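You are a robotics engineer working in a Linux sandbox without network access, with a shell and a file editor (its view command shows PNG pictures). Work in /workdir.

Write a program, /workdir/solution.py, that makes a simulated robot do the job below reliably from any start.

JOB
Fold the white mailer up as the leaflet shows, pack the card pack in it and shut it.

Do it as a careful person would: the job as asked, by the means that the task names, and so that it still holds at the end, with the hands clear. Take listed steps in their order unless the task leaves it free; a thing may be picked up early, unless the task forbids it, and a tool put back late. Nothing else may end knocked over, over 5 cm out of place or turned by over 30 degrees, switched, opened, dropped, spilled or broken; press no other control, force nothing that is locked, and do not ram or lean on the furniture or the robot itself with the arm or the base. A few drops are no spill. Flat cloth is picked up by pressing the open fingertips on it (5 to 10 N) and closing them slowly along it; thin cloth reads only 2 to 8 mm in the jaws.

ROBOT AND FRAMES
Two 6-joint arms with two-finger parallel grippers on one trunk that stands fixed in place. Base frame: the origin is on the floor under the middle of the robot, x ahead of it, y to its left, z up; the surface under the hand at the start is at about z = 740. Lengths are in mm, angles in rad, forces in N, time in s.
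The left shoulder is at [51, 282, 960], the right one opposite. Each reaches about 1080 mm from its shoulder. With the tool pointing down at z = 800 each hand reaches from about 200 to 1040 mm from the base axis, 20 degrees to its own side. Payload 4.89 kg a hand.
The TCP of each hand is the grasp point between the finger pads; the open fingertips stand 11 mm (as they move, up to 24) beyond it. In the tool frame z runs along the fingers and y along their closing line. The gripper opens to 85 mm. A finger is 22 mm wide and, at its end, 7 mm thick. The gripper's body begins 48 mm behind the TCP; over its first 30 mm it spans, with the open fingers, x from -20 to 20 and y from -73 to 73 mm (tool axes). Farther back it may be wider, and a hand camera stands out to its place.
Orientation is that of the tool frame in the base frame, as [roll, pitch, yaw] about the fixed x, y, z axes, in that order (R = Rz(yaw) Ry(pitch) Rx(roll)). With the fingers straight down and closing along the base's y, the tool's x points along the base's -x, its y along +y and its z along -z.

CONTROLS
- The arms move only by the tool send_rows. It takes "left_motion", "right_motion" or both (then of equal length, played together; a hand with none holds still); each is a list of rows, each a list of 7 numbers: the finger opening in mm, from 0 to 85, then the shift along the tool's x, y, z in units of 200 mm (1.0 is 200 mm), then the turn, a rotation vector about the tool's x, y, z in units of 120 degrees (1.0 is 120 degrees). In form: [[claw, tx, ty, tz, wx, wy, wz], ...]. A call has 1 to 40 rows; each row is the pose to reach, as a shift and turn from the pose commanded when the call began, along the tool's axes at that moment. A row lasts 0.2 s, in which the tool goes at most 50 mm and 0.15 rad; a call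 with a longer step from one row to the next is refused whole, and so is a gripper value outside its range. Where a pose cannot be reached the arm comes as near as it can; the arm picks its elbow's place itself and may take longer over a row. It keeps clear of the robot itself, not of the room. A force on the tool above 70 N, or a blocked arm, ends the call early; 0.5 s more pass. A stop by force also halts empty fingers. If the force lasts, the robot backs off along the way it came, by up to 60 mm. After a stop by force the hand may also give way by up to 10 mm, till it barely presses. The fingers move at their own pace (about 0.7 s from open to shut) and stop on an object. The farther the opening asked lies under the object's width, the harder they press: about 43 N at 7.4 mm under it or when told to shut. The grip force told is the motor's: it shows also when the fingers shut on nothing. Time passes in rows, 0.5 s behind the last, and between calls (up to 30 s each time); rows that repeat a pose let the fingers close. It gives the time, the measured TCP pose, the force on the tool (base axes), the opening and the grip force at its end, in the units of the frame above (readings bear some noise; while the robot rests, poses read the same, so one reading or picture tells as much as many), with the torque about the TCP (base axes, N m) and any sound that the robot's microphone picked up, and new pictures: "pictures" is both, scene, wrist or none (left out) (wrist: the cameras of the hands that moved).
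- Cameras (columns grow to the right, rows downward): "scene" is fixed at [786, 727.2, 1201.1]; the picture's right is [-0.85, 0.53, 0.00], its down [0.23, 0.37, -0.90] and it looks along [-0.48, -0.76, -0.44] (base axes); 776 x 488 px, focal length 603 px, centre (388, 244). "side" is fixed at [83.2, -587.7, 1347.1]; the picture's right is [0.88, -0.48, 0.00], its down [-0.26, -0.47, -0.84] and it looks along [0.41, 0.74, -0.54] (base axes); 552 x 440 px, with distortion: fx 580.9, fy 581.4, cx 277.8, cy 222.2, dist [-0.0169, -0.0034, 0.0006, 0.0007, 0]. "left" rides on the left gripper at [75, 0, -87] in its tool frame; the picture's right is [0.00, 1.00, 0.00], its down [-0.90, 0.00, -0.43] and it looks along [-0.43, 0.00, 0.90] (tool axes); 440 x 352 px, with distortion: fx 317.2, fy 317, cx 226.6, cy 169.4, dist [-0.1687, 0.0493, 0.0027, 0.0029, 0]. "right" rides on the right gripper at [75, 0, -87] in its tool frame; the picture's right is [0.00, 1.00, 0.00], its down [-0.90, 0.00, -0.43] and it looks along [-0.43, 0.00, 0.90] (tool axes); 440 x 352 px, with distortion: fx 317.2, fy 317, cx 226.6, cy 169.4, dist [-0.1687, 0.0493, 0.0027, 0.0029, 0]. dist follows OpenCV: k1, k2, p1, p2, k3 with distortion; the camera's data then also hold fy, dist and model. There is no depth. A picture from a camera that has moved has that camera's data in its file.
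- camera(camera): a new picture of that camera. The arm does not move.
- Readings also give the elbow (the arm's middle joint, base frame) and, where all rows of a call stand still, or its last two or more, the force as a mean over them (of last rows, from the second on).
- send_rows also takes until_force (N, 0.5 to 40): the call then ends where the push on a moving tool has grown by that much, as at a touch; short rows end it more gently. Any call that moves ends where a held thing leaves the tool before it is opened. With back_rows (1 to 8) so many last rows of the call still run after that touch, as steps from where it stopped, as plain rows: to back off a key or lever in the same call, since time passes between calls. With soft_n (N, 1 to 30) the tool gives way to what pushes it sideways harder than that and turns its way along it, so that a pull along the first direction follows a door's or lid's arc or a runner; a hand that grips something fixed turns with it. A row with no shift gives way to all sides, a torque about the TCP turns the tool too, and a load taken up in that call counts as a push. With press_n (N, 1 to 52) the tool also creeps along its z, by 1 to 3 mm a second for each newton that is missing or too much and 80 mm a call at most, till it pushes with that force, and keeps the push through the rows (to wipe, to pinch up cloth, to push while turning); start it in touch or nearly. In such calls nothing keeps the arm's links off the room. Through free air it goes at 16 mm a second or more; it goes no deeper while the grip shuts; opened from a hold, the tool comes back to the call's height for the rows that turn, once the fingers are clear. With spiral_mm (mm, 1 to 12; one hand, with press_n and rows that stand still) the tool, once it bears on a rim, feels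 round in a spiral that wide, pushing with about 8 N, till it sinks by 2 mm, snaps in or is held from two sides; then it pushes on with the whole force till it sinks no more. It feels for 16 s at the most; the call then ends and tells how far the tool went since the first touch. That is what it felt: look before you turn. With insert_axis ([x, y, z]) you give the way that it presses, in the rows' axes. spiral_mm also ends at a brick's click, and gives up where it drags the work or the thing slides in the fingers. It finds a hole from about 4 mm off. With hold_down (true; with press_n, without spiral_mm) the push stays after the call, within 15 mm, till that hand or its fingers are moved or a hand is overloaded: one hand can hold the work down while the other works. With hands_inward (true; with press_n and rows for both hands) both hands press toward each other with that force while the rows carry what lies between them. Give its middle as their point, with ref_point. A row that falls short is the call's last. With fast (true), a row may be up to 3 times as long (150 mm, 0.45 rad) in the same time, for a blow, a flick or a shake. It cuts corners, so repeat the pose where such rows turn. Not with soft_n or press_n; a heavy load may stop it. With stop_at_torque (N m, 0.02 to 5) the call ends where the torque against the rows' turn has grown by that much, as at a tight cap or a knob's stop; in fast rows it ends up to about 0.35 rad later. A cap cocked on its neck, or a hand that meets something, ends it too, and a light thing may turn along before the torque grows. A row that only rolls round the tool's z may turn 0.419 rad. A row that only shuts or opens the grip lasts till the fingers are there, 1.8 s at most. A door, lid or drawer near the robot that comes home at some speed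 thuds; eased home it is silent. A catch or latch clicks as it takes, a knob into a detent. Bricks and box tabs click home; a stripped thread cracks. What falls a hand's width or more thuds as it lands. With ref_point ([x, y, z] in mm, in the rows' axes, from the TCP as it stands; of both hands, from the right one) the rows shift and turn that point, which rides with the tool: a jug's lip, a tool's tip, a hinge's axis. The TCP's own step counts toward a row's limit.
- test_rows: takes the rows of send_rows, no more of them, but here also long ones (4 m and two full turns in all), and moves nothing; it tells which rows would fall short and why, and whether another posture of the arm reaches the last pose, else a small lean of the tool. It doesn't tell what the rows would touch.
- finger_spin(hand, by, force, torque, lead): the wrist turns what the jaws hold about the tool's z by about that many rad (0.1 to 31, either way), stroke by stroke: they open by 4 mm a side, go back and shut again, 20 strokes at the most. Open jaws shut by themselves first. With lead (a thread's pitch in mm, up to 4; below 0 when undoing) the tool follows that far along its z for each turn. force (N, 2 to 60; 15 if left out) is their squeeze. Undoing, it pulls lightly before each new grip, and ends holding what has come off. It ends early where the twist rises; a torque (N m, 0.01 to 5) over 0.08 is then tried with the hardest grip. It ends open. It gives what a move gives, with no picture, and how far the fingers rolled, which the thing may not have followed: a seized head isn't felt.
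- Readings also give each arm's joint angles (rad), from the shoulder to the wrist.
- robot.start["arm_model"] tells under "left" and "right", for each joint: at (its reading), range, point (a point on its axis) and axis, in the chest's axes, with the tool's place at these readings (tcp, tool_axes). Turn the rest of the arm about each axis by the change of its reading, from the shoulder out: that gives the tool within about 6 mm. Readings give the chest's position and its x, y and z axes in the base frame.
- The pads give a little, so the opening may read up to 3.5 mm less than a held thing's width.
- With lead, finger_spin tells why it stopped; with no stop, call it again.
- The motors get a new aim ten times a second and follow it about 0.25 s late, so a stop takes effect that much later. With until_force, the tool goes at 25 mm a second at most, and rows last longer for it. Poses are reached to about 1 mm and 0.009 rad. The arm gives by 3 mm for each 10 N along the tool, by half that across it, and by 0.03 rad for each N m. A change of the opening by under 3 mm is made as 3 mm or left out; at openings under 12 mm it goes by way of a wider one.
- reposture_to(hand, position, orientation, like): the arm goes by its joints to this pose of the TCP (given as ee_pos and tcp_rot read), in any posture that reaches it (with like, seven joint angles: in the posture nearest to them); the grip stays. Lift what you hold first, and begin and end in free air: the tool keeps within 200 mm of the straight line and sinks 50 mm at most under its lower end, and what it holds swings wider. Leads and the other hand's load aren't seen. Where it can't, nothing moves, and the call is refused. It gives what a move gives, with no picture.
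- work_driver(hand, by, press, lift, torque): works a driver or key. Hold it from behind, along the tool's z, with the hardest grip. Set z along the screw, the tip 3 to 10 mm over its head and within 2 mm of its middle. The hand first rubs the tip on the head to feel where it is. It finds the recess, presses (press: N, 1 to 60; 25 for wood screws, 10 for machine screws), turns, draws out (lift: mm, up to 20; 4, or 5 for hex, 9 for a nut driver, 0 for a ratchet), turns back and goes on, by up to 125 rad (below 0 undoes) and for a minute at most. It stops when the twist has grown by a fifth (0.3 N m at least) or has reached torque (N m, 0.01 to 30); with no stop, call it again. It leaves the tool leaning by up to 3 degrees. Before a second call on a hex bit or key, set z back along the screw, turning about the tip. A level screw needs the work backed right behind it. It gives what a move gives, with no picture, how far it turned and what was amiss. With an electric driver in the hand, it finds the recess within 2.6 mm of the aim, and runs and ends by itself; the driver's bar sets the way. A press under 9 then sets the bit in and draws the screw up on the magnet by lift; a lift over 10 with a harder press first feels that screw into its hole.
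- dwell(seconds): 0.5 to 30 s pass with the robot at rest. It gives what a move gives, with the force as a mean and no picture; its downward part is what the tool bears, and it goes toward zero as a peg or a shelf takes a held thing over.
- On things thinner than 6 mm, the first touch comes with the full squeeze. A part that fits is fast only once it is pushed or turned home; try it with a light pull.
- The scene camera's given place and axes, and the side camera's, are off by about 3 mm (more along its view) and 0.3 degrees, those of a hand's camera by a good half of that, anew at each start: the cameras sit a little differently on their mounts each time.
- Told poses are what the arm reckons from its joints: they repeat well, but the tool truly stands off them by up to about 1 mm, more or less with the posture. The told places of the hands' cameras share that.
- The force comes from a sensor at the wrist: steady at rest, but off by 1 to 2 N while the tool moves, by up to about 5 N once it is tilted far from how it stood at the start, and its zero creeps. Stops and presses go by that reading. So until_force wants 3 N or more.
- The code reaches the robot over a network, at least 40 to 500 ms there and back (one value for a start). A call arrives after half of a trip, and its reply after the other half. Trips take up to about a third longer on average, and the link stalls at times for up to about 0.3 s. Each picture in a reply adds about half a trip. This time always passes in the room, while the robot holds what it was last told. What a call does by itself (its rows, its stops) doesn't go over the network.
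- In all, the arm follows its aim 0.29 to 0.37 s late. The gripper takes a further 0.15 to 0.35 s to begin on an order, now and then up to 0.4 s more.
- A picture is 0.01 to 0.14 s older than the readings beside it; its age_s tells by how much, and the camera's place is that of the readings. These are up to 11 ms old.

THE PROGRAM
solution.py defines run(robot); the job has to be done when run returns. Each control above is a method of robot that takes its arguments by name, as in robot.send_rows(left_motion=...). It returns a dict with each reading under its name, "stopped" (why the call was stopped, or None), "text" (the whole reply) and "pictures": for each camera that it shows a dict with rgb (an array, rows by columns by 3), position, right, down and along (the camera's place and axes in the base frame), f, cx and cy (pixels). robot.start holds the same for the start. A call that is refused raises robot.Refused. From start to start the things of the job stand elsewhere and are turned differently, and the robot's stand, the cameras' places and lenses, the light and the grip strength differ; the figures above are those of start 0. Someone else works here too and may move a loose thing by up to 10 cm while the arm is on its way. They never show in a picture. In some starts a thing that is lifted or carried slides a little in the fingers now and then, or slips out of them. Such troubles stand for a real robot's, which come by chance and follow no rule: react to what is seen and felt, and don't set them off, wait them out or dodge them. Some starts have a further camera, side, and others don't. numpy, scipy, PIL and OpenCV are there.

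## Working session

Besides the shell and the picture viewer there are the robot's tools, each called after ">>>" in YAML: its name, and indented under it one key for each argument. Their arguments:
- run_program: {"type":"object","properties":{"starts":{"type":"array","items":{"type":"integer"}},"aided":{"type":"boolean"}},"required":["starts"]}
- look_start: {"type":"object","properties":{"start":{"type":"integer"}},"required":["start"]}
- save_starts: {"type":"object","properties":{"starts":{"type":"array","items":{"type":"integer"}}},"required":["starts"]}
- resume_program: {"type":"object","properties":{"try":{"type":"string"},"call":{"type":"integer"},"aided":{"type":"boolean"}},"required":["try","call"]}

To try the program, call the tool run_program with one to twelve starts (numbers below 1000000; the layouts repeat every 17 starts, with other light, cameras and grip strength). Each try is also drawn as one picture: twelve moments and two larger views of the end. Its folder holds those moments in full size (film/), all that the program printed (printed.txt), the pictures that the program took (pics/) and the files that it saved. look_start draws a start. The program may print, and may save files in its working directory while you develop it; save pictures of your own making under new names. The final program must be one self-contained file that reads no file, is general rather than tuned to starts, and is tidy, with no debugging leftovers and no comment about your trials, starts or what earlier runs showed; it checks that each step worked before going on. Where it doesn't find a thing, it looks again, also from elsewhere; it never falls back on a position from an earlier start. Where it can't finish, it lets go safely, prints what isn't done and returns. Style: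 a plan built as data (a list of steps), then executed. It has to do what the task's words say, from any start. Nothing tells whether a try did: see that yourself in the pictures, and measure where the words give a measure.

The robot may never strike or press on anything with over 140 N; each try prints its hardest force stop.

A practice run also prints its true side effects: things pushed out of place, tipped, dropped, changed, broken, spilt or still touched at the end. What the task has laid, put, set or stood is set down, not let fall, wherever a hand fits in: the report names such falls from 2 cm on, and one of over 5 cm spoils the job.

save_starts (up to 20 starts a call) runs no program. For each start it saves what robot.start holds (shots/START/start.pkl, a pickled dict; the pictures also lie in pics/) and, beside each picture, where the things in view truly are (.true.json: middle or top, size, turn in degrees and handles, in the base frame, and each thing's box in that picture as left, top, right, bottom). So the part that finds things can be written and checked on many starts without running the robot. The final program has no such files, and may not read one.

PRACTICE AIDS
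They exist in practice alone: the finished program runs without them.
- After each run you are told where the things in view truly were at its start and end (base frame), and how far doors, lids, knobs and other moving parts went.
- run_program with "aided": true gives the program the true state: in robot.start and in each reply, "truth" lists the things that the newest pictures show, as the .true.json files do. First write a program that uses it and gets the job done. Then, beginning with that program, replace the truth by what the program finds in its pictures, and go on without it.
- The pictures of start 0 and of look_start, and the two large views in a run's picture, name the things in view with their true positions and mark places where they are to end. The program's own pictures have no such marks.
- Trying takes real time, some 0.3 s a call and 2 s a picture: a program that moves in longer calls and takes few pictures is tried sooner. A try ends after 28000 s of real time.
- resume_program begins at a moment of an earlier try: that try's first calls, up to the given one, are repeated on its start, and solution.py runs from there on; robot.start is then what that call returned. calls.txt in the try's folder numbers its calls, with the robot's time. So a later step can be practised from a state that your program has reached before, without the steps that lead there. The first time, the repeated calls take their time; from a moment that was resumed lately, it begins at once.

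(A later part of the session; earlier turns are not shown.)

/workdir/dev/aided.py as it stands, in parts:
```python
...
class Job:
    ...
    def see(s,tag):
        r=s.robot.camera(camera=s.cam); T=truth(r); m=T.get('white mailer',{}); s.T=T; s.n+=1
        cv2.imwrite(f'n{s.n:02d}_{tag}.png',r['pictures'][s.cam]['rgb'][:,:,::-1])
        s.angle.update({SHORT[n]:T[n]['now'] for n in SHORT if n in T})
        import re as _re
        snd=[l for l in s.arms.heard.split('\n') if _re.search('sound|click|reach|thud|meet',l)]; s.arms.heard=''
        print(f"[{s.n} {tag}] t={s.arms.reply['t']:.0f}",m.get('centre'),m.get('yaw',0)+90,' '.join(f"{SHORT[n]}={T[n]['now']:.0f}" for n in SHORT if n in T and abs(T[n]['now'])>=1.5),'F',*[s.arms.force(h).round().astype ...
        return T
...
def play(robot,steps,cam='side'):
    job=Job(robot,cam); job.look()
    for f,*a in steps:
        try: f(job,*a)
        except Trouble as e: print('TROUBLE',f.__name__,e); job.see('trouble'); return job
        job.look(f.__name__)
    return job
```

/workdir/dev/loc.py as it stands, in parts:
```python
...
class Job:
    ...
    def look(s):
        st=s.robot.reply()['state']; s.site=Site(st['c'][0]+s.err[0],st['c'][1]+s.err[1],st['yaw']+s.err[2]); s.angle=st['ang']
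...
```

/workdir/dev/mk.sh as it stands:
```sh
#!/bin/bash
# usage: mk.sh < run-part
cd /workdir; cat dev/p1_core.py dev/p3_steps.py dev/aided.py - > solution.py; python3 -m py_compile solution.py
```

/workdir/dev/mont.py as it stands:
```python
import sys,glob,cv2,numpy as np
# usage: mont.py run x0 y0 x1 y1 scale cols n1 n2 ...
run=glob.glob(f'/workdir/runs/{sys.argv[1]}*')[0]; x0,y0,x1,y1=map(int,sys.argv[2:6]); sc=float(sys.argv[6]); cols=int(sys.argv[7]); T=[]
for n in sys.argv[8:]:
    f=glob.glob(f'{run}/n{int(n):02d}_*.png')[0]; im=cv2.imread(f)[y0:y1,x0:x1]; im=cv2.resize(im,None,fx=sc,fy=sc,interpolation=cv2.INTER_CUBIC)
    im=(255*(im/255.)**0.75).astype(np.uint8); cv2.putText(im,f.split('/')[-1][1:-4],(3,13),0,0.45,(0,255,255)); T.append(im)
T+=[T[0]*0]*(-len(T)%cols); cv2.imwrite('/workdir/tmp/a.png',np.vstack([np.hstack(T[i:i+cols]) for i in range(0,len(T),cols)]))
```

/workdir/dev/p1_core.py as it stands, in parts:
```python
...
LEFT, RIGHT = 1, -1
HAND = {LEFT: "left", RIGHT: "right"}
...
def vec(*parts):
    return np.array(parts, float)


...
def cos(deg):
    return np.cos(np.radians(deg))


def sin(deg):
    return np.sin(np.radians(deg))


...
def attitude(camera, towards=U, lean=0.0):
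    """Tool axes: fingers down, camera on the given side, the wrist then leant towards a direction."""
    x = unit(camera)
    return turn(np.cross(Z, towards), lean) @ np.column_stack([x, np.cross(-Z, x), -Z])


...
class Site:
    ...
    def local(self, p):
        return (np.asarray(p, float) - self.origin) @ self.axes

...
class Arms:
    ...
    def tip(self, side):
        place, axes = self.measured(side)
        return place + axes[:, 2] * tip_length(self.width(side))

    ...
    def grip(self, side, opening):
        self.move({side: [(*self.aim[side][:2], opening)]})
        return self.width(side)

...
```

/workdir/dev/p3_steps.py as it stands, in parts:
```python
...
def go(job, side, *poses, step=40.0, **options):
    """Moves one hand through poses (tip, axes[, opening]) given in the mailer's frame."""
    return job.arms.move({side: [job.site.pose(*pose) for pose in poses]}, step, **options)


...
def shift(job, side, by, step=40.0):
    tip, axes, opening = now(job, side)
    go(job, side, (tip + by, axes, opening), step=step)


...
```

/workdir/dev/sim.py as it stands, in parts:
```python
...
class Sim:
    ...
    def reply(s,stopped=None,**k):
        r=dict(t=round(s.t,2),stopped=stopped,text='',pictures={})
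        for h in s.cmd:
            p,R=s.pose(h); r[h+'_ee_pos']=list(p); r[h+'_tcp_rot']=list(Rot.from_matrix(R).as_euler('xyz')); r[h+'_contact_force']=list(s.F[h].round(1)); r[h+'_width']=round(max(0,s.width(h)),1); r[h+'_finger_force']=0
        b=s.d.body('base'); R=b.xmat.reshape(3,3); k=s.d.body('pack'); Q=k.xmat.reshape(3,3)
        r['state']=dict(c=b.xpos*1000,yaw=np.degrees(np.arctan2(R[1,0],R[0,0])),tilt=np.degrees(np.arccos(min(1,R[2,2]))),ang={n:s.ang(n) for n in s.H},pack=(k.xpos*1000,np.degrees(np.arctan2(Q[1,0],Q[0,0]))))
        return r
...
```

View /workdir/start0/pics/000_scene.png

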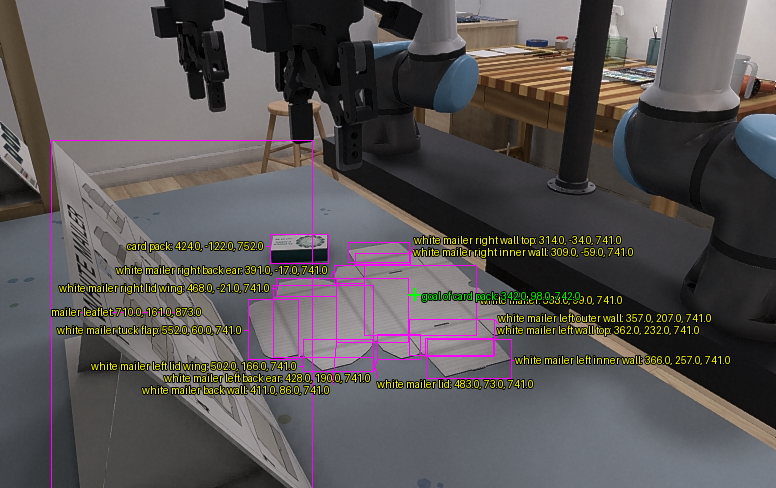

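```bash
cd /workdir && cat dev/sim.py && tail -20 solution.py && ls runs && cat shots/13/pics/*side.true.json | head -c 5000
```

```text
"""Local stand-in for the robot: floating grippers and a creasing blank (design aid only)."""
import numpy as np, mujoco, cv2, copy, pickle
from scipy.spatial.transform import Rotation as Rot
from scipy.spatial import ConvexHull
def rect(a,b,c,d): return [(a,c),(b,c),(b,d),(a,d)]
PAN=[('base',None,None,None,rect(-51,51,-85.8,85.8),0),
 ('F','base',(-51,0),(-1,0),rect(-98,-51,-83.4,83.4),167),('B','base',(51,0),(1,0),rect(51,98.1,-83.4,83.4),167),
 ('Lid','B',(98.1,0),(1,0),rect(98.1,197.7,-77.5,77.5),155),
 ('T','Lid',(197.7,0),(1,0),[(197.7,-73.5),(217,-73.5),(233,-67),(239.5,-51),(239.5,51),(233,67),(217,73.5),(197.7,73.5)],147)]
for n,s in(('l',1),('r',-1)):
    M=lambda P,f=1:[(f*u,s*v) for u,v in P]
    ear=[(52.8,83.4),(52.8,126.5),(57,130),(81,130),(95,105),(96.5,83.4)]
    PAN+=[(n+'fe','F',(-75,s*83.4),(0,s),M(ear,-1),44),(n+'be','B',(75,s*83.4),(0,s),M(ear),44),
     (n+'W','Lid',(150,s*77.5),(0,s),M([(100.5,77.5),(103,88),(111,97),(124,107),(142,116.5),(179,116.5),(192,77.5)]),91),
     (n+'O','base',(0,s*85.8),(0,s),M(rect(-51,51,85.8,132.8)),102),(n+'T',n+'O',(0,s*132.8),(0,s),M(rect(-49,49,132.8,137.8)),100),
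     (n+'I',n+'T',(0,s*137.8),(0,s),M([(-48.5,137.8),(48.5,137.8),(45.5,183),(-45.5,183)]),97)]
def ext(g): return float(np.interp(g,[0,20,40,55,70,85],[24.2,24.1,22.7,20.3,16.6,11.2]))
def S(a,k=1e-3): return ' '.join('%.6g'%x for x in np.ravel(a)*k)
def boxv(x,y,z): return [(a,b,c) for a in x for b in y for c in z]
class Refused(Exception): pass
class Sim:
    Refused=Refused
    def __init__(s,c=(360,130),yaw=0,pack=(420,-160,20),mu=0.5,mupad=1.0,leaf=605,ang={}):
        assets=[];s.verts={}
        def mesh(name,V,extra=''):
            assets.append(f'<mesh name="{name}" vertex="{S(V)}"/>'); return f'<geom name="{name}" type="mesh" mesh="{name}" {extra}/>'
        def body(name):
            _,par,hp,n,poly,L=[p for p in PAN if p[0]==name][0]
            V=[(u,v,z) for u,v in poly for z in(-.75,.75)]
            x=f'<body name="{name}" pos="{S([c[0],c[1],740.76]) if par is None else "0 0 0"}" euler="0 0 {yaw if par is None else 0}">'
            if par is None: x+='<freejoint name="box"/>'
            else: x+=f'<joint name="{name}" pos="{S([*hp,0])}" axis="{n[1]} {-n[0]} 0" stiffness="{0.143*L/167}" damping="{0.002*L/167}" armature="4e-6"/>'
            x+=mesh(name,V,f'density="310" friction="{mu}"')
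            return x+''.join(body(p[0]) for p in PAN if p[1]==name)+'</body>'
        def hand(h):
            G=f'condim="4" friction="{mupad} 0.008" priority="1" mass="0.01" contype="2" conaffinity="1"'; Hd='friction="0.5" mass="0.01" contype="2" conaffinity="1"'
            x=f'<body name="{h}" gravcomp="1"><inertial pos="0 0 0" mass="1" diaginertia="0.004 0.004 0.004"/>'
            for i,a in enumerate(('1 0 0','0 1 0','0 0 1')): x+=f'<joint name="{h}{i}" type="slide" axis="{a}" stiffness="3300" damping="120"/>'
            x+=f'<joint name="{h}b" type="ball" stiffness="33" damping="0.8"/>'
            cyl=lambda r,z0,z1:[(r*np.cos(a),r*np.sin(a),z) for a in np.arange(12)*np.pi/6 for z in(z0,z1)]
            x+=mesh(h+'_palm',boxv((-19,19),(-38,38),(-98,-48)),Hd)+mesh(h+'_body',cyl(39,-200,-98),Hd)+mesh(h+'_wrist',cyl(50,-300,-200),Hd)
            x+=mesh(h+'_cam',boxv((38,93),(-16,16),(-112,-74)),Hd)+mesh(h+'_aux',boxv((-55,-30),(-20,20),(-122,-85)),Hd)
            for f,q in(('a',1),('b',-1)):
                x+=f'<body name="{h}{f}" gravcomp="1"><joint name="{h}{f}y" type="slide" axis="0 {q} 0" stiffness="6000" damping="80" armature="0.1"/><joint name="{h}{f}z" type="slide" axis="0 0 1" stiffness="60000" damping="150" armature="0.1"/>'
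                x+=mesh(h+f+'_pad',boxv((-11,11),(0,q*6.5),(-37.5,-2.5))+boxv((-8.5,8.5),(0,q*6.5),(0,)),G)+mesh(h+f+'_back',boxv((-9,9),(q*1.5,q*12.5),(-42,-6)),Hd)+'</body>'
                x+=f'<body name="{h}{f}k" gravcomp="1"><joint name="{h}{f}k" type="slide" axis="0 {q} 0" stiffness="50000" damping="150" armature="0.1"/>'
                x+=mesh(h+f+'_kn',boxv((-13,13),(q*10,q*30),(-23,))+boxv((-13,13),(q*10,q*14),(-16,))+boxv((-19,19),(q*10,q*63),(-64,-76)),Hd)+'</body>'
            return x+'</body>'
        w=body('base')+hand('left')+hand('right')
        w+=f'<body name="pack" pos="{S([pack[0],pack[1],752])}" euler="0 0 {pack[2]}"><freejoint/>'+mesh('pack',boxv((-46,46),(-28,28),(-12,12)),'mass="0.09" friction="0.5"')+'</body>'
        w+=mesh('beam',boxv((-60,170),(-540,540),(737,797)),'')+mesh('leaflet',boxv((leaf,leaf+2),(-80,340),(740,))+boxv((leaf+193,leaf+195),(-80,340),(1005,)),'')
        xml=f'''<mujoco><option timestep="0.001" integrator="implicitfast" cone="elliptic" impratio="100"><flag multiccd="enable"/></option><default><geom solref="0.003 1" solimp="0.99 0.999 0.0005"/></default>
        <asset>{''.join(assets)}</asset><worldbody><geom name="table" type="plane" size="2 2 .1" pos="0 0 .74" friction="{mu}"/>{w}</worldbody>
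        <contact><exclude body1="lO" body2="lI"/><exclude body1="rO" body2="rI"/></contact></mujoco>'''
        s.xml=xml; s.load()
        s.H=[p[0] for p in PAN[1:]]; s.rest={n:0. for n in s.H}; s.anch={n:0. for n in s.H}; s.dirn={n:0 for n in s.H}; s.latched=set()
        for n,a in ang.items(): s.rest[n]=a; s.anch[n]=a/0.6+11.7; s.d.qpos[s.qa(n)]=np.radians(a)
        for n in 'lr':
            if ang.get(n+'I',0)>=89: s.latched.add(n)
        D=np.diag([-1.,1,-1]); s.cmd={'left':[np.array([553,252,1047.]),D,85.],'right':[np.array([546,-131,1017.]),D,85.]}
        s.aim={h:list(v) for h,v in s.cmd.items()}; s.t=0; s.film=[]; s.hits={}; s.F={h:np.zeros(3) for h in s.cmd}; s.trace=None; s.peak={}; s.fmax=0; s.near={}
        for h in s.cmd: s.drive(h,True)
        s.tick(); s.start=s.reply()
    def load(s): s.m=mujoco.MjModel.from_xml_string(s.xml); s.d=mujoco.MjData(s.m); s.gn=[s.m.geom(i).name for i in range(s.m.ngeom)]; s._qa={s.m.joint(i).name:s.m.jnt_qposadr[i] for i in range(s.m.njnt)}
    def __getstate__(s): d=dict(s.__dict__); d['m']=None; d['d']=(s.d.qpos.copy(),s.d.qvel.copy(),s.m.qpos_spring.copy()); d['film']=[]; return d
    def __setstate__(s,d): s.__dict__=d; q,v,sp=d['d']; s.load(); s.d.qpos[:]=q; s.d.qvel[:]=v; s.m.qpos_spring[:]=sp; mujoco.mj_forward(s.m,s.d)
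    def qa(s,n): return s._qa[n]
    def ang(s,n): return float(np.degrees(s.d.qpos[s.qa(n)]))
    def drive(s,h,jump=False):
        p,R,g=s.aim[h]; a=s.qa(h+'0'); q=s.m.qpos_spring
        q[a:a+3]=p/1000; mujoco.mju_mat2Quat(q[a+3:a+7],np.ravel(R))
        for f in 'ab':
            y=max(g,s.width(h)-7.4) if not jump else g
            q[s.qa(h+f+'y')]=y/2000; q[s.qa(h+f+'z')]=ext(s.width(h) if not jump else g)/1000; q[s.qa(h+f+'k')]=max(g,0)*0.14/1000
        if jump: s.d.qpos[a:a+13]=q[a:a+13]
    def width(s,h): return 1000*(s.d.qpos[s.qa(h+'ay')]+s.d.qpos[s.qa(h+'by')])
    def tick(s):
        for h in s.cmd:
            p,R,g=s.cmd[h]; a=s.aim[h]; k=0.08
            a[0]=a[0]+k*(p-a[0]); u,_,vt=np.linalg.svd(a[1]+k*(R-a[1])); a[1]=u@vt; a[2]+=np.clip(g-a[2],-1.2,1.2); s.drive(h)
        for n in s.H:
            th=s.ang(n); r=s.rest[n]
            s.anch[n]=max(s.anch[n],abs(th),11.7); up=0.4*s.anch[n]+7; s.rest[n]=min(max(r,th-up),th+max(11.7,0.38*up))
            s.peak[n]=max(s.peak.get(n,0),th); s.m.qpos_spring[s.qa(n)]=np.radians(s.rest[n])
        for n in 'lr':
            if s.ang(n+'O')>84 and s.ang(n+'O')+s.ang(n+'T')+s.ang(n+'I')>266: s.latched.add(n)
            if n in s.latched:
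                for k in 'OTI': j=s.m.joint(n+k); j.stiffness=3; j.damping=0.02; s.m.qpos_spring[s.qa(n+k)]=np.pi/2
        mujoco.mj_step(s.m,s.d,10); s.t+=0.01
        f=np.zeros(6); F={h:np.zeros(3) for h in s.cmd}
        con=s.d.contact; g=con.geom
        for i in np.nonzero((s.m.geom_contype[g]==2).any(1))[0] if len(g) else []:
            a,b=s.gn[g[i,0]],s.gn[g[i,1]]; mujoco.mj_contactForce(s.m,s.d,i,f); w=con.frame[i].reshape(3,3).T@f[:3]
            if s.m.geom_contype[g[i,0]]==2: a,b=b,a; w=-w
            F['left' if b[0]=='l' else 'right']+=w; k=b.replace('left','L').replace('right','R')+'>'+a; s.hits[k]=max(s.hits.get(k,0),f[0])
        for h in F: s.F[h]=0.7*s.F[h]+0.3*F[h]; s.fmax=max(s.fmax,np.linalg.norm(s.F[h]))
        if int(round(s.t*100))%20==0:
            X=s.d.geom_xpos; L=[i for i,n in enumerate(s.gn) if n.startswith('left')]; Rr=[i for i,n in enumerate(s.gn) if n.startswith('right')]; O=[s.gn.index('beam'),s.gn.index('leaflet')]
            for tag,A,B in(('hh',L,Rr),('room',L+Rr,O)):
                for i in A:
                    for j in B:
                        if np.linalg.norm(X[i]-X[j])<s.m.geom_rbound[i]+s.m.geom_rbound[j]+0.04:
                            d=1000*mujoco.mj_geomDistance(s.m,s.d,i,j,0.04,None)
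                            if d!=0 and d<s.near.get(tag,(39,))[0]: s.near[tag]=(round(d),s.gn[i],s.gn[j],round(s.t,1))
        if s.trace and int(round(s.t*100))%s.trace==0: s.snap()
    def pose(s,h): b=s.d.body(h); return b.xpos*1000,b.xmat.reshape(3,3).copy()
    def reply(s,stopped=None,**k):
        r=dict(t=round(s.t,2),stopped=stopped,text='',pictures={})
        for h in s.cmd:
            p,R=s.pose(h); r[h+'_ee_pos']=list(p); r[h+'_tcp_rot']=list(Rot.from_matrix(R).as_euler('xyz')); r[h+'_contact_force']=list(s.F[h].round(1)); r[h+'_width']=round(max(0,s.width(h)),1); r[h+'_finger_force']=0
        b=s.d.body('base'); R=b.xmat.reshape(3,3); k=s.d.body('pack'); Q=k.xmat.reshape(3,3)
        r['state']=dict(c=b.xpos*1000,yaw=np.degrees(np.arctan2(R[1,0],R[0,0])),tilt=np.degrees(np.arccos(min(1,R[2,2]))),ang={n:s.ang(n) for n in s.H},pack=(k.xpos*1000,np.degrees(np.arctan2(Q[1,0],Q[0,0]))))
        return r
    def send_rows(s,left_motion=None,right_motion=None,pictures=None,until_force=None,press_n=None,hold_down=None,insert_axis=None,**kw):
        M={h:m for h,m in(('left',left_motion),('right',right_motion)) if m}; P0={h:list(s.cmd[h]) for h in M}; F0={h:s.F[h].copy() for h in M}; stopped=None; creep={h:0. for h in M}
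        for i in range(len(next(iter(M.values())))):
            A={h:list(s.cmd[h]) for h in M}; T={}; n=20
            for h in M:
                r=np.array(M[h][i]); p,R,_=P0[h]; T[h]=(p+R@r[1:4]*200,R@Rot.from_rotvec(r[4:7]*2*np.pi/3).as_matrix(),r[0] if r[0]>0 else -7.4*(s.width(h)>0.3))
                if press_n: A[h][0]=A[h][0]-creep[h]*(R@np.array(insert_axis or [0,0,1.]))
                d=np.linalg.norm(T[h][0]-A[h][0]); assert d<=50.1,d
                if until_force: n=max(n,int(d/25*100))
            for j in range(1,n+1):
                for h in M:
                    u=j/n; p=A[h][0]+u*(T[h][0]-A[h][0])
                    if press_n:
                        ax=P0[h][1]@np.array(insert_axis or [0,0,1.]); creep[h]+=0.01*np.clip((press_n+s.F[h]@ax)*0.8,-20,20); p=p+creep[h]*ax
                    s.cmd[h]=[p,A[h][1]+u*(T[h][1]-A[h][1]) if j<n else T[h][1],T[h][2]]
                s.tick()
                for h in M:
                    if until_force and np.linalg.norm(s.F[h]-F0[h])>until_force: stopped='the push grew by as much as was asked, row %d'%(i+1)
                    if np.linalg.norm(s.F[h])>70: stopped='force above 70 N, row %d'%(i+1)
                if stopped: break
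            if stopped:
                for h in M: p,R=s.pose(h); s.cmd[h]=[p,R,s.cmd[h][2]]
                break
        for j in range(60): s.tick()
        return s.reply(stopped)
    def dwell(s,seconds):
        for j in range(int(min(seconds,1)*100)): s.tick()
        return s.reply()
    def camera(s,camera): return s.reply()
    def snap(s,tag=''): s.film.append((f'{s.t:.1f} {tag}',s.d.geom_xpos.copy(),s.d.geom_xmat.copy()))
    def report(s,tag=''):
        st=s.reply()['state']
        print(f"[{tag}] t={s.t:.0f} c={st['c'][:2].round(1)} yaw={st['yaw']:.1f} tilt={st['tilt']:.0f} |",' '.join(f'{n}={a:.0f}' for n,a in st['ang'].items() if abs(a)>=2),'| latched',*s.latched)
        h={k:v for k,v in s.hits.items() if v>0.05}
        if h: print('     hits',' '.join(f'{k}:{v:.1f}' for k,v in h.items()))
        if s.near: print('     near',s.near)
        s.hits={}; s.near={}
    def faces(s):
        if not hasattr(s,'_f') or s._f is None:
            s._f={}
            for g in range(s.m.ngeom):
                k=s.m.geom_dataid[g]
                if k<0: continue
                V=s.m.mesh_vert[s.m.mesh_vertadr[k]:][:s.m.mesh_vertnum[k]].astype(float)*1000; H=ConvexHull(V); E=np.unique(H.equations.round(3),axis=0)
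                s._f[g]=(V,[(e[:3],np.nonzero(np.abs(V@e[:3]+e[3])<0.25)[0]) for e in E])
        return s._f
    def draw(s,frame,view,centre,scale=1.0,size=(400,300)):
        az,el=np.radians(view); e=np.array([np.cos(el)*np.cos(az),np.cos(el)*np.sin(az),np.sin(el)]); r=np.array([-np.sin(az),np.cos(az),0]); C=np.array([r,-np.cross(e,r),e])
        W,H=size; img=np.full((H,W,3),(150,130,110),np.uint8); zb=np.full((H,W),-1e9); tag,X,Rm=frame
        for g,(V,FF) in s.faces().items():
            R=Rm[g].reshape(3,3); P=((V@R.T+X[g]*1000)-centre)@C.T*scale+[W/2,H/2,0]; n=s.gn[g]
            col=np.array((90,90,230) if n.startswith('left') else (90,200,90) if n.startswith('right') else (120,120,120) if n in('beam','leaflet') else (200,150,0) if n=='pack' else (255,255,255))
            for nn,ix in FF:
                N=C@R@nn
                if N[2]<1e-3 or len(ix)<3: continue
                hull=cv2.convexHull(np.round(P[ix,:2]).astype(np.int32)); x,y,w,h=cv2.boundingRect(hull); x0,y0,x1,y1=max(x,0),max(y,0),min(x+w,W),min(y+h,H)
                if x0>=x1 or y0>=y1: continue
                m=np.zeros((y1-y0,x1-x0),np.uint8); cv2.fillConvexPoly(m,hull-[x0,y0],1); cv2.polylines(m,[hull-[x0,y0]],True,2)
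                yy,xx=np.mgrid[y0:y1,x0:x1]; p=P[ix[0]]; z=np.clip(p[2]-(N[0]*(xx-p[0])+N[1]*(yy-p[1]))/N[2],P[ix,2].min(),P[ix,2].max()); k=(m>0)&(z>zb[y0:y1,x0:x1])
                zb[y0:y1,x0:x1][k]=z[k]; sh=0.6+0.4*abs(N@[.35,-.5,.79]); img[y0:y1,x0:x1][k]=np.where((m[k]==2)[:,None],col*0.35,col*sh)
        cv2.putText(img,tag,(3,12),0,0.4,(0,255,255)); return img
    def sheet(s,path,views=((-120,25),),centre=(380,130,800),scale=1.0,n=12,cols=4,size=(320,240)):
        fr=s.film if len(s.film)<=n else [s.film[int(i)] for i in np.linspace(0,len(s.film)-1,n)]
        T=[s.draw(f,v,np.array(centre,float),scale,size) for f in fr for v in views]; T+=[T[0]*0]*(-len(T)%cols)
        cv2.imwrite(path,np.vstack([np.hstack(T[i:i+cols]) for i in range(0,len(T),cols)]))
    loc=lambda: job.site.local(A.tip(side)); out=-U; length=47
    for lean in (0,8):
        hinge=vec(-51,-30,0); axes=attitude(-V,U,lean); job.look()
        start = hinge + out * (length + 15)
        go(job, side, (start + 60 * Z, axes), (start + 6 * Z, axes))
        go(job, side, (start - 5 * Z, axes), step=2, until_force=4); A.wait(0.6); print('touch',loc().round(2),A.force(side)); floor=loc()[2]
        def at(a, r, dz): return hinge + out * (6.5 + r * cos(a)) + Z * (floor + dz + r * sin(a)), axes
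        for dz,pre in ((0.2,1.5),(0.2,2.5),(0.2,3.5),(0.2,5),(0.2,6.5),(0.2,8),(0.7,3.5),(0.7,5),(-0.5,3.5),(-0.5,5),(-0.5,7),(0,-2),(0,-3),(0,-5)):
            go(job,side,at(0,length+6,2),step=4); go(job,side,at(0,length+3,dz),step=1); f0=A.force(side)
            if pre>0:
                go(job,side,at(0,length-pre,dz),step=2); f1=A.force(side); p1=loc()
                go(job,side,*[at(a,length-pre,dz) for a in (3,6,9,11)],step=4)
            else:
                ax=(A.aim[side][1].T@job.site.axes@U).tolist()
                go(job,side,*[at(0,length+1,dz)]*8,press_n=-pre,insert_axis=ax); f1=A.force(side); p1=loc(); A.resync(side); t=now(job,side)[0]
                go(job,side,*[(t+Z*z,axes) for z in (2,4,6,8,9)],press_n=-pre,insert_axis=ax); A.resync(side)
            f2=A.force(side); T=truth(robot.camera(camera='side')); n='front wall'
            print(lean,dz,pre,'tip',p1[[0,2]].round(1),'F',f0[[0,2]],f1[[0,2]],f2[[0,2]],'angle',T[n]['now'] if n in T else None,T['white mailer']['centre'][0] if 'white mailer' in T else None)
            go(job,side,at(11,length+7,dz),step=8)
    park(job,LEFT,RIGHT)
002_start0
003_start0
004_start0
005_start0
006_start13
007_start13
008_start13
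009_start13
010_start13
011_start13
012_start13
013_start13
014_start13
015_start13
016_start13
017_start13
018_start13
{"time_s": 0.0, "things": [{"name": "white mailer", "centre": [439.0, 173.0, 741.0], "size": [171.0, 102.0, 2.0], "yaw": -93.0, "tilt": 0, "foot_top_z": [740.0, 742.0], "box": [185, 254, 299, 342]}, {"name": "card pack", "centre": [502.0, -143.0, 752.0], "size": [92.0, 56.0, 24.0], "yaw": -71.0, "tilt": 0, "foot_top_z": [740.0, 764.0], "box": [399, 317, 460, 362]}, {"name": "white mailer inside", "top": [443.0, 173.0, 742.0], "size": [132.0, 76.0], "yaw": -93.0}, {"name": "white mailer right lid wing", "centre": [584.0, 71.0, 741.0], "handles": [[594.0, 57.0, 741.0]], "moves": "turns", "axis": [-1.0, 0.05, 0.0], "pivot": [582.0, 88.0, 741.0], "now": 0.0, "shut_open": [90.0, 0.0], "box": [308, 236, 347, 274]}, {"name": "white mailer right back ear", "centre": [506.0, 64.0, 741.0], "handles": [[501.0, 47.0, 741.0]], "moves": "turns", "axis": [-1.0, 0.05, 0.0], "pivot": [509.0, 86.0, 741.0], "now": 0.0, "shut_open": [90.0, 0.0], "box": [298, 275, 329, 304]}, {"name": "white mailer right inner wall", "centre": [431.0, 13.0, 741.0], "handles": [[430.0, -3.0, 741.0]], "moves": "turns", "axis": [-1.0, 0.05, 0.0], "pivot": [432.0, 36.0, 741.0], "now": 0.0, "shut_open": [90.0, 0.0], "box": [297, 309, 347, 366]}, {"name": "white mailer left inner wall", "centre": [447.0, 333.0, 741.0], "handles": [[448.0, 349.0, 741.0]], "moves": "turns", "axis": [1.0, -0.05, 0.0], "pivot": [446.0, 311.0, 741.0], "now": 0.0, "shut_open": [90.0, 0.0], "box": [144, 235, 194, 282]}, {"name": "white mailer right wall top", "centre": [432.0, 38.0, 741.0], "moves": "turns", "axis": [-1.0, 0.05, 0.0], "pivot": [432.0, 40.0, 741.0], "now": -0.0, "shut_open": [90.0, 0.0], "box": [295, 308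, 325, 355]}, {"name": "white mailer left wall top", "centre": [446.0, 308.0, 741.0], "moves": "turns", "axis": [1.0, -0.05, 0.0], "pivot": [446.0, 306.0, 741.0], "now": -0.0, "shut_open": [90.0, 0.0], "box": [162, 244, 196, 283]}, {"name": "white mailer left back ear", "centre": [517.0, 274.0, 741.0], "handles": [[514.0, 292.0, 741.0]], "moves": "turns", "axis": [1.0, -0.05, 0.0], "pivot": [518.0, 253.0, 741.0], "now": 0.0, "shut_open": [90.0, 0.0], "box": [200, 233, 232, 253]}, {"name": "white mailer right outer wall", "centre": [433.0, 64.0, 741.0], "moves": "turns", "axis": [-1.0, 0.05, 0.0], "pivot": [434.0, 87.0, 741.0], "now": -0.0, "shut_open": [90.0, 0.0], "box": [270, 294, 323, 355]}, {"name": "mailer leaflet", "centre": [818.0, 147.0, 873.0], "size": [420.0, 193.0, 265.0], "yaw": -109.0, "tilt": 0, "foot_top_z": [740.0, 1005.0], "box": [241, -3, 450, 244]}, {"name": "white mailer tuck flap", "centre": [657.0, 162.0, 741.0], "handles": [[669.0, 161.0, 741.0]], "moves": "turns", "axis": [-0.05, -1.0, 0.0], "pivot": [636.0, 163.0, 741.0], "now": -0.0, "shut_open": [90.0, 0.0], "box": [265, 193, 336, 233]}, {"name": "white mailer left outer wall", "centre": [444.0, 282.0, 741.0], "moves": "turns", "axis": [1.0, -0.05, 0.0], "pivot": [443.0, 259.0, 741.0], "now": -0.0, "shut_open": [90.0, 0.0], "box": [163, 243, 218, 296]}, {"name": "white mailer lid", "centre": [586.0, 166.0, 741.0], "moves": "turns", "axis": [-0.05, -1.0, 0.0], "pivot": [537.0, 168.0, 741.0], "now": -0.0, "shut_open": [90.0, 0.0], "box": [235, 203, 333, 273]}, {"name": "white mailer left lid wing", "centre": [593.0, 260.0, 741.0], "handles": [[605.0, 273.0, 741.0]], "moves": "turns", "axis": [1.0, -0.05, 0.0], "pivot": [590.0, 243.0, 741.0], "now": 0.0, "shut_open": [90.0, 0.0], "box": [230, 201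, 261, 237]}]}
```

```bash
cd /workdir && dev/mk.sh <<'EOF'

def run(robot):
    play(robot,[(park,LEFT,RIGHT),(start_front,),(crease_back,151),(crease_front,152),(fold_ears,RIGHT),(fold_ears,LEFT),(roll_side,RIGHT)])
EOF
```

```text
(no output)
```

>>> run_program:
  starts: [13]
  aided: true

```text
start 13: the program ran to its end; ended at 268 s after 106 calls; force stops 0; side effects: none; picture: runs/019_start13/film.png
truly, at the start (base frame, mm): white mailer middle [439.0, 173.0, 741.0], turned -93.0 degrees; card pack middle [502.0, -143.0, 752.0], turned -71.0 degrees; white mailer inside top [443.0, 173.0, 742.0], turned -93.0 degrees; white mailer right lid wing middle [584.0, 71.0, 741.0], turned to 0.0 degrees (shut 90.0, open 0.0); white mailer right back ear middle [506.0, 64.0, 741.0], turned to 0.0 degrees (shut 90.0, open 0.0); white mailer right inner wall middle [431.0, 13.0, 741.0], turned to 0.0 degrees (shut 90.0, open 0.0); white mailer left inner wall middle [447.0, 333.0, 741.0], turned to 0.0 degrees (shut 90.0, open 0.0); white mailer right wall top middle [432.0, 38.0, 741.0], turned to -0.0 degrees (shut 90.0, open 0.0); white mailer left wall top middle [446.0, 308.0, 741.0], turned to -0.0 degrees (shut 90.0, open 0.0); white mailer left back ear middle [517.0, 274.0, 741.0], turned to 0.0 degrees (shut 90.0, open 0.0); white mailer right outer wall middle [433.0, 64.0, 741.0], turned to -0.0 degrees (shut 90.0, open 0.0); mailer leaflet middle [818.0, 147.0, 873.0], turned -109.0 degrees; white mailer tuck flap middle [657.0, 162.0, 741.0], turned to -0.0 degrees (shut 90.0, open 0.0); white mailer left outer wall middle [444.0, 282.0, 741.0], turned to -0.0 degrees (shut 90.0, open 0.0); white mailer lid middle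 [586.0, 166.0, 741.0], turned to -0.0 degrees (shut 90.0, open 0.0); white mailer left lid wing middle [593.0, 260.0, 741.0], turned to 0.0 degrees (shut 90.0, open 0.0)
truly, at the end (base frame, mm): white mailer middle [447.0, 175.0, 741.0], turned -91.0 degrees; card pack middle [502.0, -143.0, 752.0], turned -71.0 degrees; white mailer inside top [451.0, 175.0, 742.0], turned -91.0 degrees; white mailer left lid wing middle [513.0, 269.0, 839.0], turned to 0.5 degrees (shut 90.0, open 0.0); white mailer right lid wing middle [510.0, 79.0, 839.0], turned to 0.1 degrees (shut 90.0, open 0.0); white mailer right wall top middle [446.0, 60.0, 780.0], turned to 39.0 degrees (shut 90.0, open 0.0); white mailer right inner wall middle [446.0, 80.0, 793.0], turned to 61.9 degrees (shut 90.0, open 0.0); white mailer left inner wall middle [449.0, 335.0, 743.0], turned to -0.0 degrees (shut 90.0, open 0.0); white mailer left wall top middle [449.0, 310.0, 742.0], turned to 1.1 degrees (shut 90.0, open 0.0); white mailer right outer wall middle [446.0, 74.0, 759.0], turned to 51.0 degrees (shut 90.0, open 0.0); white mailer left front ear middle [419.0, 261.0, 763.0], turned to 84.5 degrees (shut 90.0, open 0.0); white mailer right front ear middle [416.0, 90.0, 763.0], turned to 86.1 degrees (shut 90.0, open 0.0); white mailer left outer wall middle [449.0, 284.0, 741.0], turned to 0.8 degrees (shut 90.0, open 0.0); white mailer left back ear middle [481.0, 261.0, 766.0], turned to 81.4 degrees (shut 90.0, open 0.0); white mailer right back ear middle [479.0, 88.0, 766.0], turned to 82.1 degrees (shut 90.0, open 0.0); white mailer tuck flap middle [521.0, 174.0, 907.0], turned to 0.5 degrees (shut 90.0, open 0.0)
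truly, parts that move: white mailer right lid wing turns from 90 (shut) to 0 (open) degrees: 0 at the start, 0 to 0.2 on the way, 0.1 at the end; white mailer right back ear turns from 90 (shut) to 0 (open) degrees: 0 at the start, 0 to 155.8 on the way, 82.1 at the end; white mailer right inner wall turns from 90 (shut) to 0 (open) degrees: 0 at the start, 0 to 110 on the way, 61.9 at the end; white mailer left inner wall turns from 90 (shut) to 0 (open) degrees: 0 at the start, 0 to 0 on the way, -0 at the end; white mailer right wall top turns from 90 (shut) to 0 (open) degrees: -0 at the start, -0 to 70.4 on the way, 39 at the end; white mailer left wall top turns from 90 (shut) to 0 (open) degrees: -0 at the start, -0 to 2.3 on the way, 1.1 at the end; white mailer left back ear turns from 90 (shut) to 0 (open) degrees: 0 at the start, -1.8 to 154.4 on the way, 81.4 at the end; white mailer right outer wall turns from 90 (shut) to 0 (open) degrees: -0 at the start, -3.8 to 90.5 on the way, 51 at the end
[1 look] t=0 [439.0, 173.0, 741.0] -3.0  F [0 0 0] [0 0 0] w 85 85
[2 park] t=3 [439.0, 173.0, 741.0] -3.0  F [ 0 -1  1] [ 0 -1  0] w 85 85
[3 start_front] t=42 [441.0, 173.0, 741.0] -2.0 F=51 F [0 0 0] [-1  0  0] w 49 0
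reach 15.722842787052409
[4 over] t=76 [538.0, 170.0, 771.0] -2.0 F=-22 B=145 Lid=8 lfe=-14 lbe=-2 lO=-4 rO=-4 F [-5 -3 29] [ 8  4 11] w 0 2
[5 crease_back] t=96 [444.0, 173.0, 741.0] -2.0  F [0 0 0] [0 0 0] w 0 50
[6 over] t=125 [446.0, 173.0, 741.0] -1.0 F=148 B=75 lfe=-17 rfe=-17 lT=2 F [-1 -2 36] [-4  0  4] w 31 0
[7 crease_front] t=135 [446.0, 173.0, 741.0] -1.0 lfe=-6 rfe=-6 F [0 0 0] [-1 -1  0] w 30 0
[8 ear] t=151 [446.0, 173.0, 741.0] -1.0 F=90 B=75 lfe=-6 rfe=160 F [0 1 1] [ 4 -2  1] w 2 0
[9 ear] t=164 [446.0, 173.0, 741.0] -1.0 F=90 B=78 lfe=-6 rfe=84 rbe=156 F [1 1 1] [ 3 -1  1] w 2 0
[10 fold_ears] t=175 [446.0, 173.0, 741.0] -1.0 lfe=-6 rfe=84 rbe=82 F [ 0 -1  0] [ 0 -1  1] w 34 0
[11 ear] t=192 [446.0, 173.0, 741.0] -1.0 F=90 B=78 lfe=160 rfe=84 rbe=82 F [0 1 2] [ 2 -1  0] w 0 2
[12 ear] t=205 [447.0, 173.0, 741.0] -1.0 F=90 B=80 lfe=85 rfe=84 lbe=154 rbe=82 F [-1  1  2] [ 2 -2  1] w 0 2
[13 fold_ears] t=216 [446.0, 173.0, 741.0] -1.0 lfe=85 rfe=84 lbe=82 rbe=82 F [ 0  0 -1] [-1  1  0] w 0 34
[14 under] t=232 [447.0, 175.0, 751.0] -1.0 F=89 B=80 lfe=84 rfe=84 lbe=81 rbe=82 lO=7 rO=8 rT=4 rI=4 F [0 1 1] [ 2 -2  0] w 2 0
[15 raised] t=241 [447.0, 174.0, 741.0] -1.0 F=89 B=80 lfe=84 rfe=86 lbe=81 rbe=82 rO=43 F [0 0 0] [2 0 1] w 2 0
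[16 up] t=250 [447.0, 174.0, 741.0] -1.0 F=89 B=80 lfe=84 rfe=90 lbe=81 rbe=90 rO=90 rT=33 rI=25 F [0 2 0] [ 3 -2  2] w 2 48
[17 squeezed] t=258 [447.0, 175.0, 741.0] -1.0 F=89 B=82 lfe=84 rfe=90 lbe=81 rbe=90 rO=90 rT=70 rI=110 F [1 2 0] [ 0  0 10] w 2 6
[18 roll_side] t=268 [447.0, 175.0, 741.0] -1.0 lfe=84 rfe=86 lbe=81 rbe=82 rO=51 rT=39 rI=62 F [ 0 -1  0] [ 0 -1  0] w 34 30
```

```bash
cd /workdir && python3 dev/mont.py 019 100 120 440 400 1.3 3 13 14 15 16 17 18; cat runs/019_start13/calls.txt | tail -30
```

```text
77 211.0 s send_rows
78 212.3 s send_rows
79 215.8 s send_rows
80 216.1 s camera
81 220.1 s send_rows
82 222.0 s send_rows
83 223.0 s send_rows
84 224.5 s send_rows
85 225.8 s send_rows
86 229.6 s send_rows
87 232.5 s send_rows
88 232.8 s camera
89 234.4 s send_rows
90 238.6 s send_rows
91 241.1 s send_rows
92 241.4 s camera
93 245.0 s send_rows
94 249.5 s send_rows
95 249.8 s camera
96 253.2 s send_rows
97 254.7 s send_rows
98 256.0 s send_rows
99 257.8 s dwell
100 258.0 s camera
101 260.2 s send_rows
102 261.5 s send_rows
103 263.0 s send_rows
104 264.2 s send_rows
105 267.7 s send_rows
106 268.0 s camera
```

View /workdir/tmp/a.png

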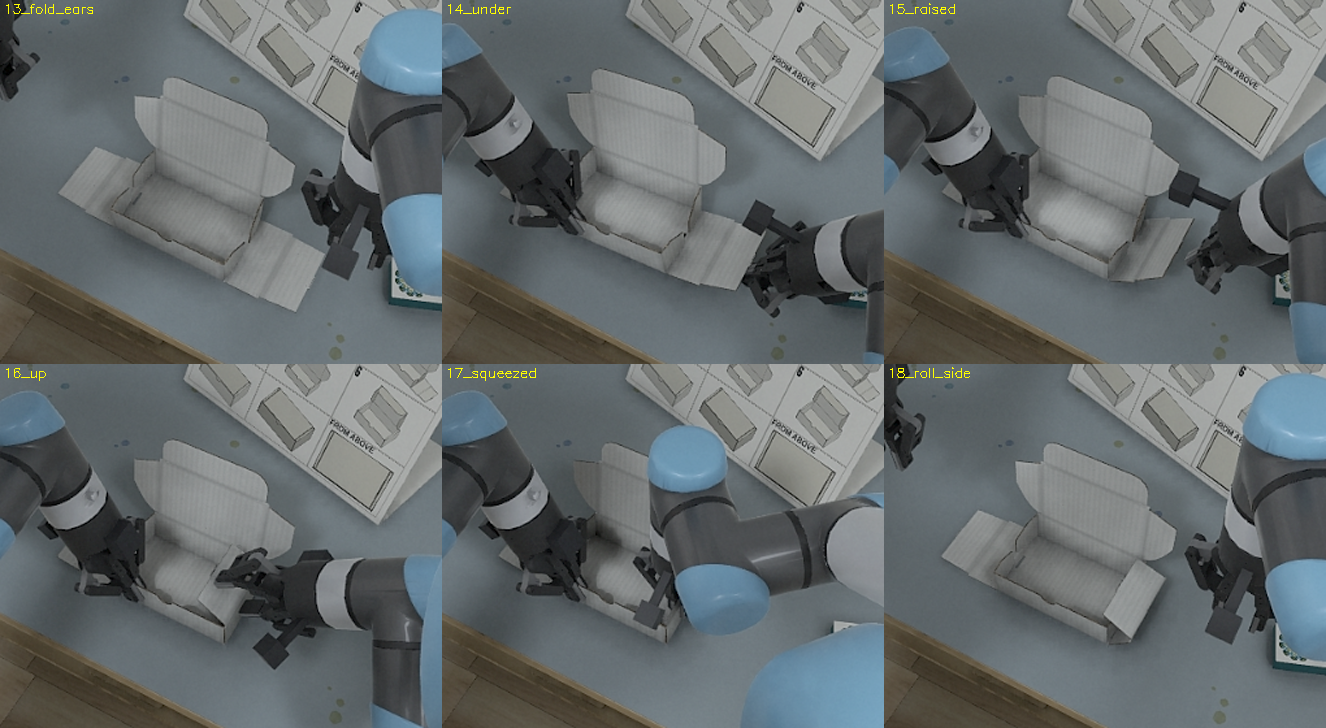

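```bash
cd /workdir && dev/mk.sh <<'EOF'

def run(robot):
    job=Job(robot); job.look(); A=job.arms
    for h in HAND: A.aim[h]=(*A.aim[h][:2],0.0)
    print(job.site.local(A.tip(RIGHT)))
    for i in range(3):
        shift(job,RIGHT,-3*Z,step=2); job.see('down'); print(job.site.local(A.tip(RIGHT)).round(1), A.reply['right_finger_force'])
    A.grip(RIGHT,9); job.see('g9')
    shift(job,RIGHT,6*Z,step=2); job.see('up')
    A.grip(RIGHT,30); job.see('g30')
    print(A.reply['text'])
EOF
```

```text
(no output)
```

>>> resume_program:
  try: "019_start13"
  call: 99
  aided: true

```text
start 13: the program ran to its end; ended at 270 s after 13 calls; force stops 0; side effects: card mailer front is still touched; card mailer right inner is still touched; picture: runs/020_start13/film.png
truly, at the start (base frame, mm): white mailer middle [439.0, 173.0, 741.0], turned -93.0 degrees; card pack middle [502.0, -143.0, 752.0], turned -71.0 degrees; white mailer inside top [443.0, 173.0, 742.0], turned -93.0 degrees; white mailer right lid wing middle [584.0, 71.0, 741.0], turned to 0.0 degrees (shut 90.0, open 0.0); white mailer right back ear middle [506.0, 64.0, 741.0], turned to 0.0 degrees (shut 90.0, open 0.0); white mailer right inner wall middle [431.0, 13.0, 741.0], turned to 0.0 degrees (shut 90.0, open 0.0); white mailer left inner wall middle [447.0, 333.0, 741.0], turned to 0.0 degrees (shut 90.0, open 0.0); white mailer right wall top middle [432.0, 38.0, 741.0], turned to -0.0 degrees (shut 90.0, open 0.0); white mailer left wall top middle [446.0, 308.0, 741.0], turned to -0.0 degrees (shut 90.0, open 0.0); white mailer left back ear middle [517.0, 274.0, 741.0], turned to 0.0 degrees (shut 90.0, open 0.0); white mailer right outer wall middle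 [433.0, 64.0, 741.0], turned to -0.0 degrees (shut 90.0, open 0.0); mailer leaflet middle [818.0, 147.0, 873.0], turned -109.0 degrees; white mailer tuck flap middle [657.0, 162.0, 741.0], turned to -0.0 degrees (shut 90.0, open 0.0); white mailer left outer wall middle [444.0, 282.0, 741.0], turned to -0.0 degrees (shut 90.0, open 0.0); white mailer lid middle [586.0, 166.0, 741.0], turned to -0.0 degrees (shut 90.0, open 0.0); white mailer left lid wing middle [593.0, 260.0, 741.0], turned to 0.0 degrees (shut 90.0, open 0.0)
truly, at the end (base frame, mm): white mailer middle [447.0, 175.0, 741.0], turned -91.0 degrees; card pack middle [502.0, -143.0, 752.0], turned -71.0 degrees; white mailer inside top [451.0, 175.0, 742.0], turned -91.0 degrees; white mailer right outer wall middle [446.0, 88.0, 765.0], turned to 88.8 degrees (shut 90.0, open 0.0); white mailer right inner wall middle [446.0, 99.0, 769.0], turned to 100.9 degrees (shut 90.0, open 0.0); white mailer right wall top middle [446.0, 90.0, 789.0], turned to 61.4 degrees (shut 90.0, open 0.0); white mailer right front ear middle [416.0, 91.0, 763.0], turned to 89.4 degrees (shut 90.0, open 0.0); white mailer left front ear middle [419.0, 261.0, 764.0], turned to 84.5 degrees (shut 90.0, open 0.0); white mailer front wall middle [396.0, 175.0, 765.0], turned to 89.3 degrees (shut 90.0, open 0.0); white mailer left outer wall middle [449.0, 284.0, 742.0], turned to 0.9 degrees (shut 90.0, open 0.0); white mailer left back ear middle [481.0, 261.0, 766.0], turned to 81.4 degrees (shut 90.0, open 0.0); white mailer right lid wing middle [510.0, 79.0, 839.0], turned to 0.1 degrees (shut 90.0, open 0.0); white mailer back wall middle [501.0, 174.0, 765.0], turned to 82.4 degrees (shut 90.0, open 0.0); white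 mailer left wall top middle [449.0, 310.0, 743.0], turned to 1.1 degrees (shut 90.0, open 0.0); white mailer left inner wall middle [450.0, 335.0, 744.0], turned to -0.0 degrees (shut 90.0, open 0.0); white mailer lid middle [511.0, 173.0, 837.0], turned to -0.1 degrees (shut 90.0, open 0.0)
truly, parts that move: white mailer right lid wing turns from 90 (shut) to 0 (open) degrees: 0 at the start, 0 to 0.2 on the way, 0.1 at the end; white mailer right back ear turns from 90 (shut) to 0 (open) degrees: 0 at the start, 0 to 155.8 on the way, 89.2 at the end; white mailer right inner wall turns from 90 (shut) to 0 (open) degrees: 0 at the start, 0 to 111.5 on the way, 100.9 at the end; white mailer left inner wall turns from 90 (shut) to 0 (open) degrees: 0 at the start, 0 to 0 on the way, -0 at the end; white mailer right wall top turns from 90 (shut) to 0 (open) degrees: -0 at the start, -0 to 70.5 on the way, 61.4 at the end; white mailer left wall top turns from 90 (shut) to 0 (open) degrees: -0 at the start, -0 to 2.3 on the way, 1.1 at the end; white mailer left back ear turns from 90 (shut) to 0 (open) degrees: 0 at the start, -1.8 to 154.4 on the way, 81.4 at the end; white mailer right outer wall turns from 90 (shut) to 0 (open) degrees: -0 at the start, -3.8 to 90.5 on the way, 88.8 at the end
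[1 look] t=258 [447.0, 175.0, 741.0] -1.0 F=89 B=82 lfe=84 rfe=90 lbe=81 rbe=90 rO=90 rT=70 rI=110 F [1 2 0] [ 0  0 10] w 2 6
[ -6.84695805 -83.68947443  15.93294821]
[2 down] t=259 [447.0, 175.0, 741.0] -1.0 F=89 B=82 lfe=84 rfe=90 lbe=81 rbe=90 rO=90 rT=70 rI=110 F [1 1 0] [-1  0 17] w 2 6
[ -6.8 -83.8  15.9] 38.0
[3 down] t=261 [447.0, 175.0, 742.0] -1.0 F=89 B=82 lfe=84 rfe=90 lbe=81 rbe=90 rO=90 rT=70 rI=110 F [2 1 0] [-3 -1 24] w 2 6
[ -6.8 -83.8  15.8] 37.6
[4 down] t=263 [447.0, 175.0, 742.0] -1.0 F=89 B=82 lfe=84 rfe=90 lbe=81 rbe=90 rO=90 rT=70 rI=110 F [2 1 0] [-4 -3 31] w 2 6
[ -6.7 -83.8  15.8] 37.6
[5 g9] t=266 [447.0, 175.0, 741.0] -1.0 F=89 B=82 lfe=84 rfe=90 lbe=81 rbe=89 rO=90 rT=68 rI=109 F [ 0 -1  1] [0 0 1] w 2 8
[6 up] t=268 [447.0, 175.0, 741.0] -1.0 F=89 B=82 lfe=84 rfe=90 lbe=81 rbe=90 rO=90 rT=67 rI=112 F [0 0 1] [ 0 -1  1] w 2 8
[7 g30] t=270 [447.0, 175.0, 741.0] -1.0 F=89 B=82 lfe=84 rfe=89 lbe=81 rbe=89 rO=89 rT=61 rI=101 F [0 0 0] [ 0 -1  2] w 2 30
t: 269.6
left_ee_pos: [396.7, 226.1, 780.1]
left_tcp_rot: [3.13, 0.38, 1.552]
left_contact_force: [0.3, 0.1, 0.4]
left_mean force: [0.22, -0.25, 0.66]
left_torque: [-0.09, -0.01, -0.01]
left_width: 1.9
left_finger_force: 31.5
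left_joint angles: [-0.091, 0.211, 0.0, 2.578, 2.758, 1.192, -1.684]
left_elbow: [149.1, 421.1, 1376.1]
right_ee_pos: [438.6, 90.3, 773.2]
right_tcp_rot: [3.136, -0.003, 3.119]
right_contact_force: [0.2, -0.9, 1.6]
right_mean force: [0.15, -0.81, 1.11]
right_torque: [0.22, 0.05, 0.0]
right_width: 30.5
right_finger_force: 0.2
right_joint angles: [0.717, 0.637, 0.0, 1.752, 2.391, 1.566, 0.74]
right_elbow: [246.0, -247.9, 1302.0]
right joints allow a turn about the tool's z of: [2.269, -3.665]
chest position: [0.2, 0.3, 960.0]
chest axes: [[1.0, 0.0, 0.0], [0.0, 1.0, 0.0], [0.0, 0.0, 1.0]]
```

```bash
cd /workdir && dev/mk.sh <<'EOF'

def run(robot):
    job=Job(robot); job.look(); A=job.arms; side=RIGHT
    A.aim[LEFT]=(*A.aim[LEFT][:2],0.0)
    def at(v, z, lean, opening):
        tip = vec(-6, side * (v - opening / 2 * cos(lean)), z + opening / 2 * sin(lean))
        return tip, attitude(-U, side * V, lean), opening
    for w in (36,26,20,16,12):
        go(job,side,at(85.5,32,50,w),step=3); job.see('w%d'%w); print(job.site.local(A.tip(RIGHT)).round(1), A.reply['right_finger_force'])
    go(job,side,at(85.5,32,50,24),at(85.5,30,35,26),at(85.5,28,20,24),at(85.5,26,8,22),at(85.5,22,0,18),step=3); job.see('rolled')
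    go(job,side,at(86,19,0,12),step=3); job.see('w12')
    go(job,side,at(86.3,16,0,8),step=3); job.see('w8')
    go(job,side,at(86.3,13,0,5),step=3); job.see('w5'); print(A.reply['right_finger_force'])
    for i in range(3):
        shift(job,RIGHT,-4*Z,step=2); job.see('down'); print(job.site.local(A.tip(RIGHT)).round(1), A.reply['right_finger_force'])
    shift(job,RIGHT,12*Z,step=2)
    A.grip(RIGHT,30); job.see('g30')
EOF
```

```text
(no output)
```

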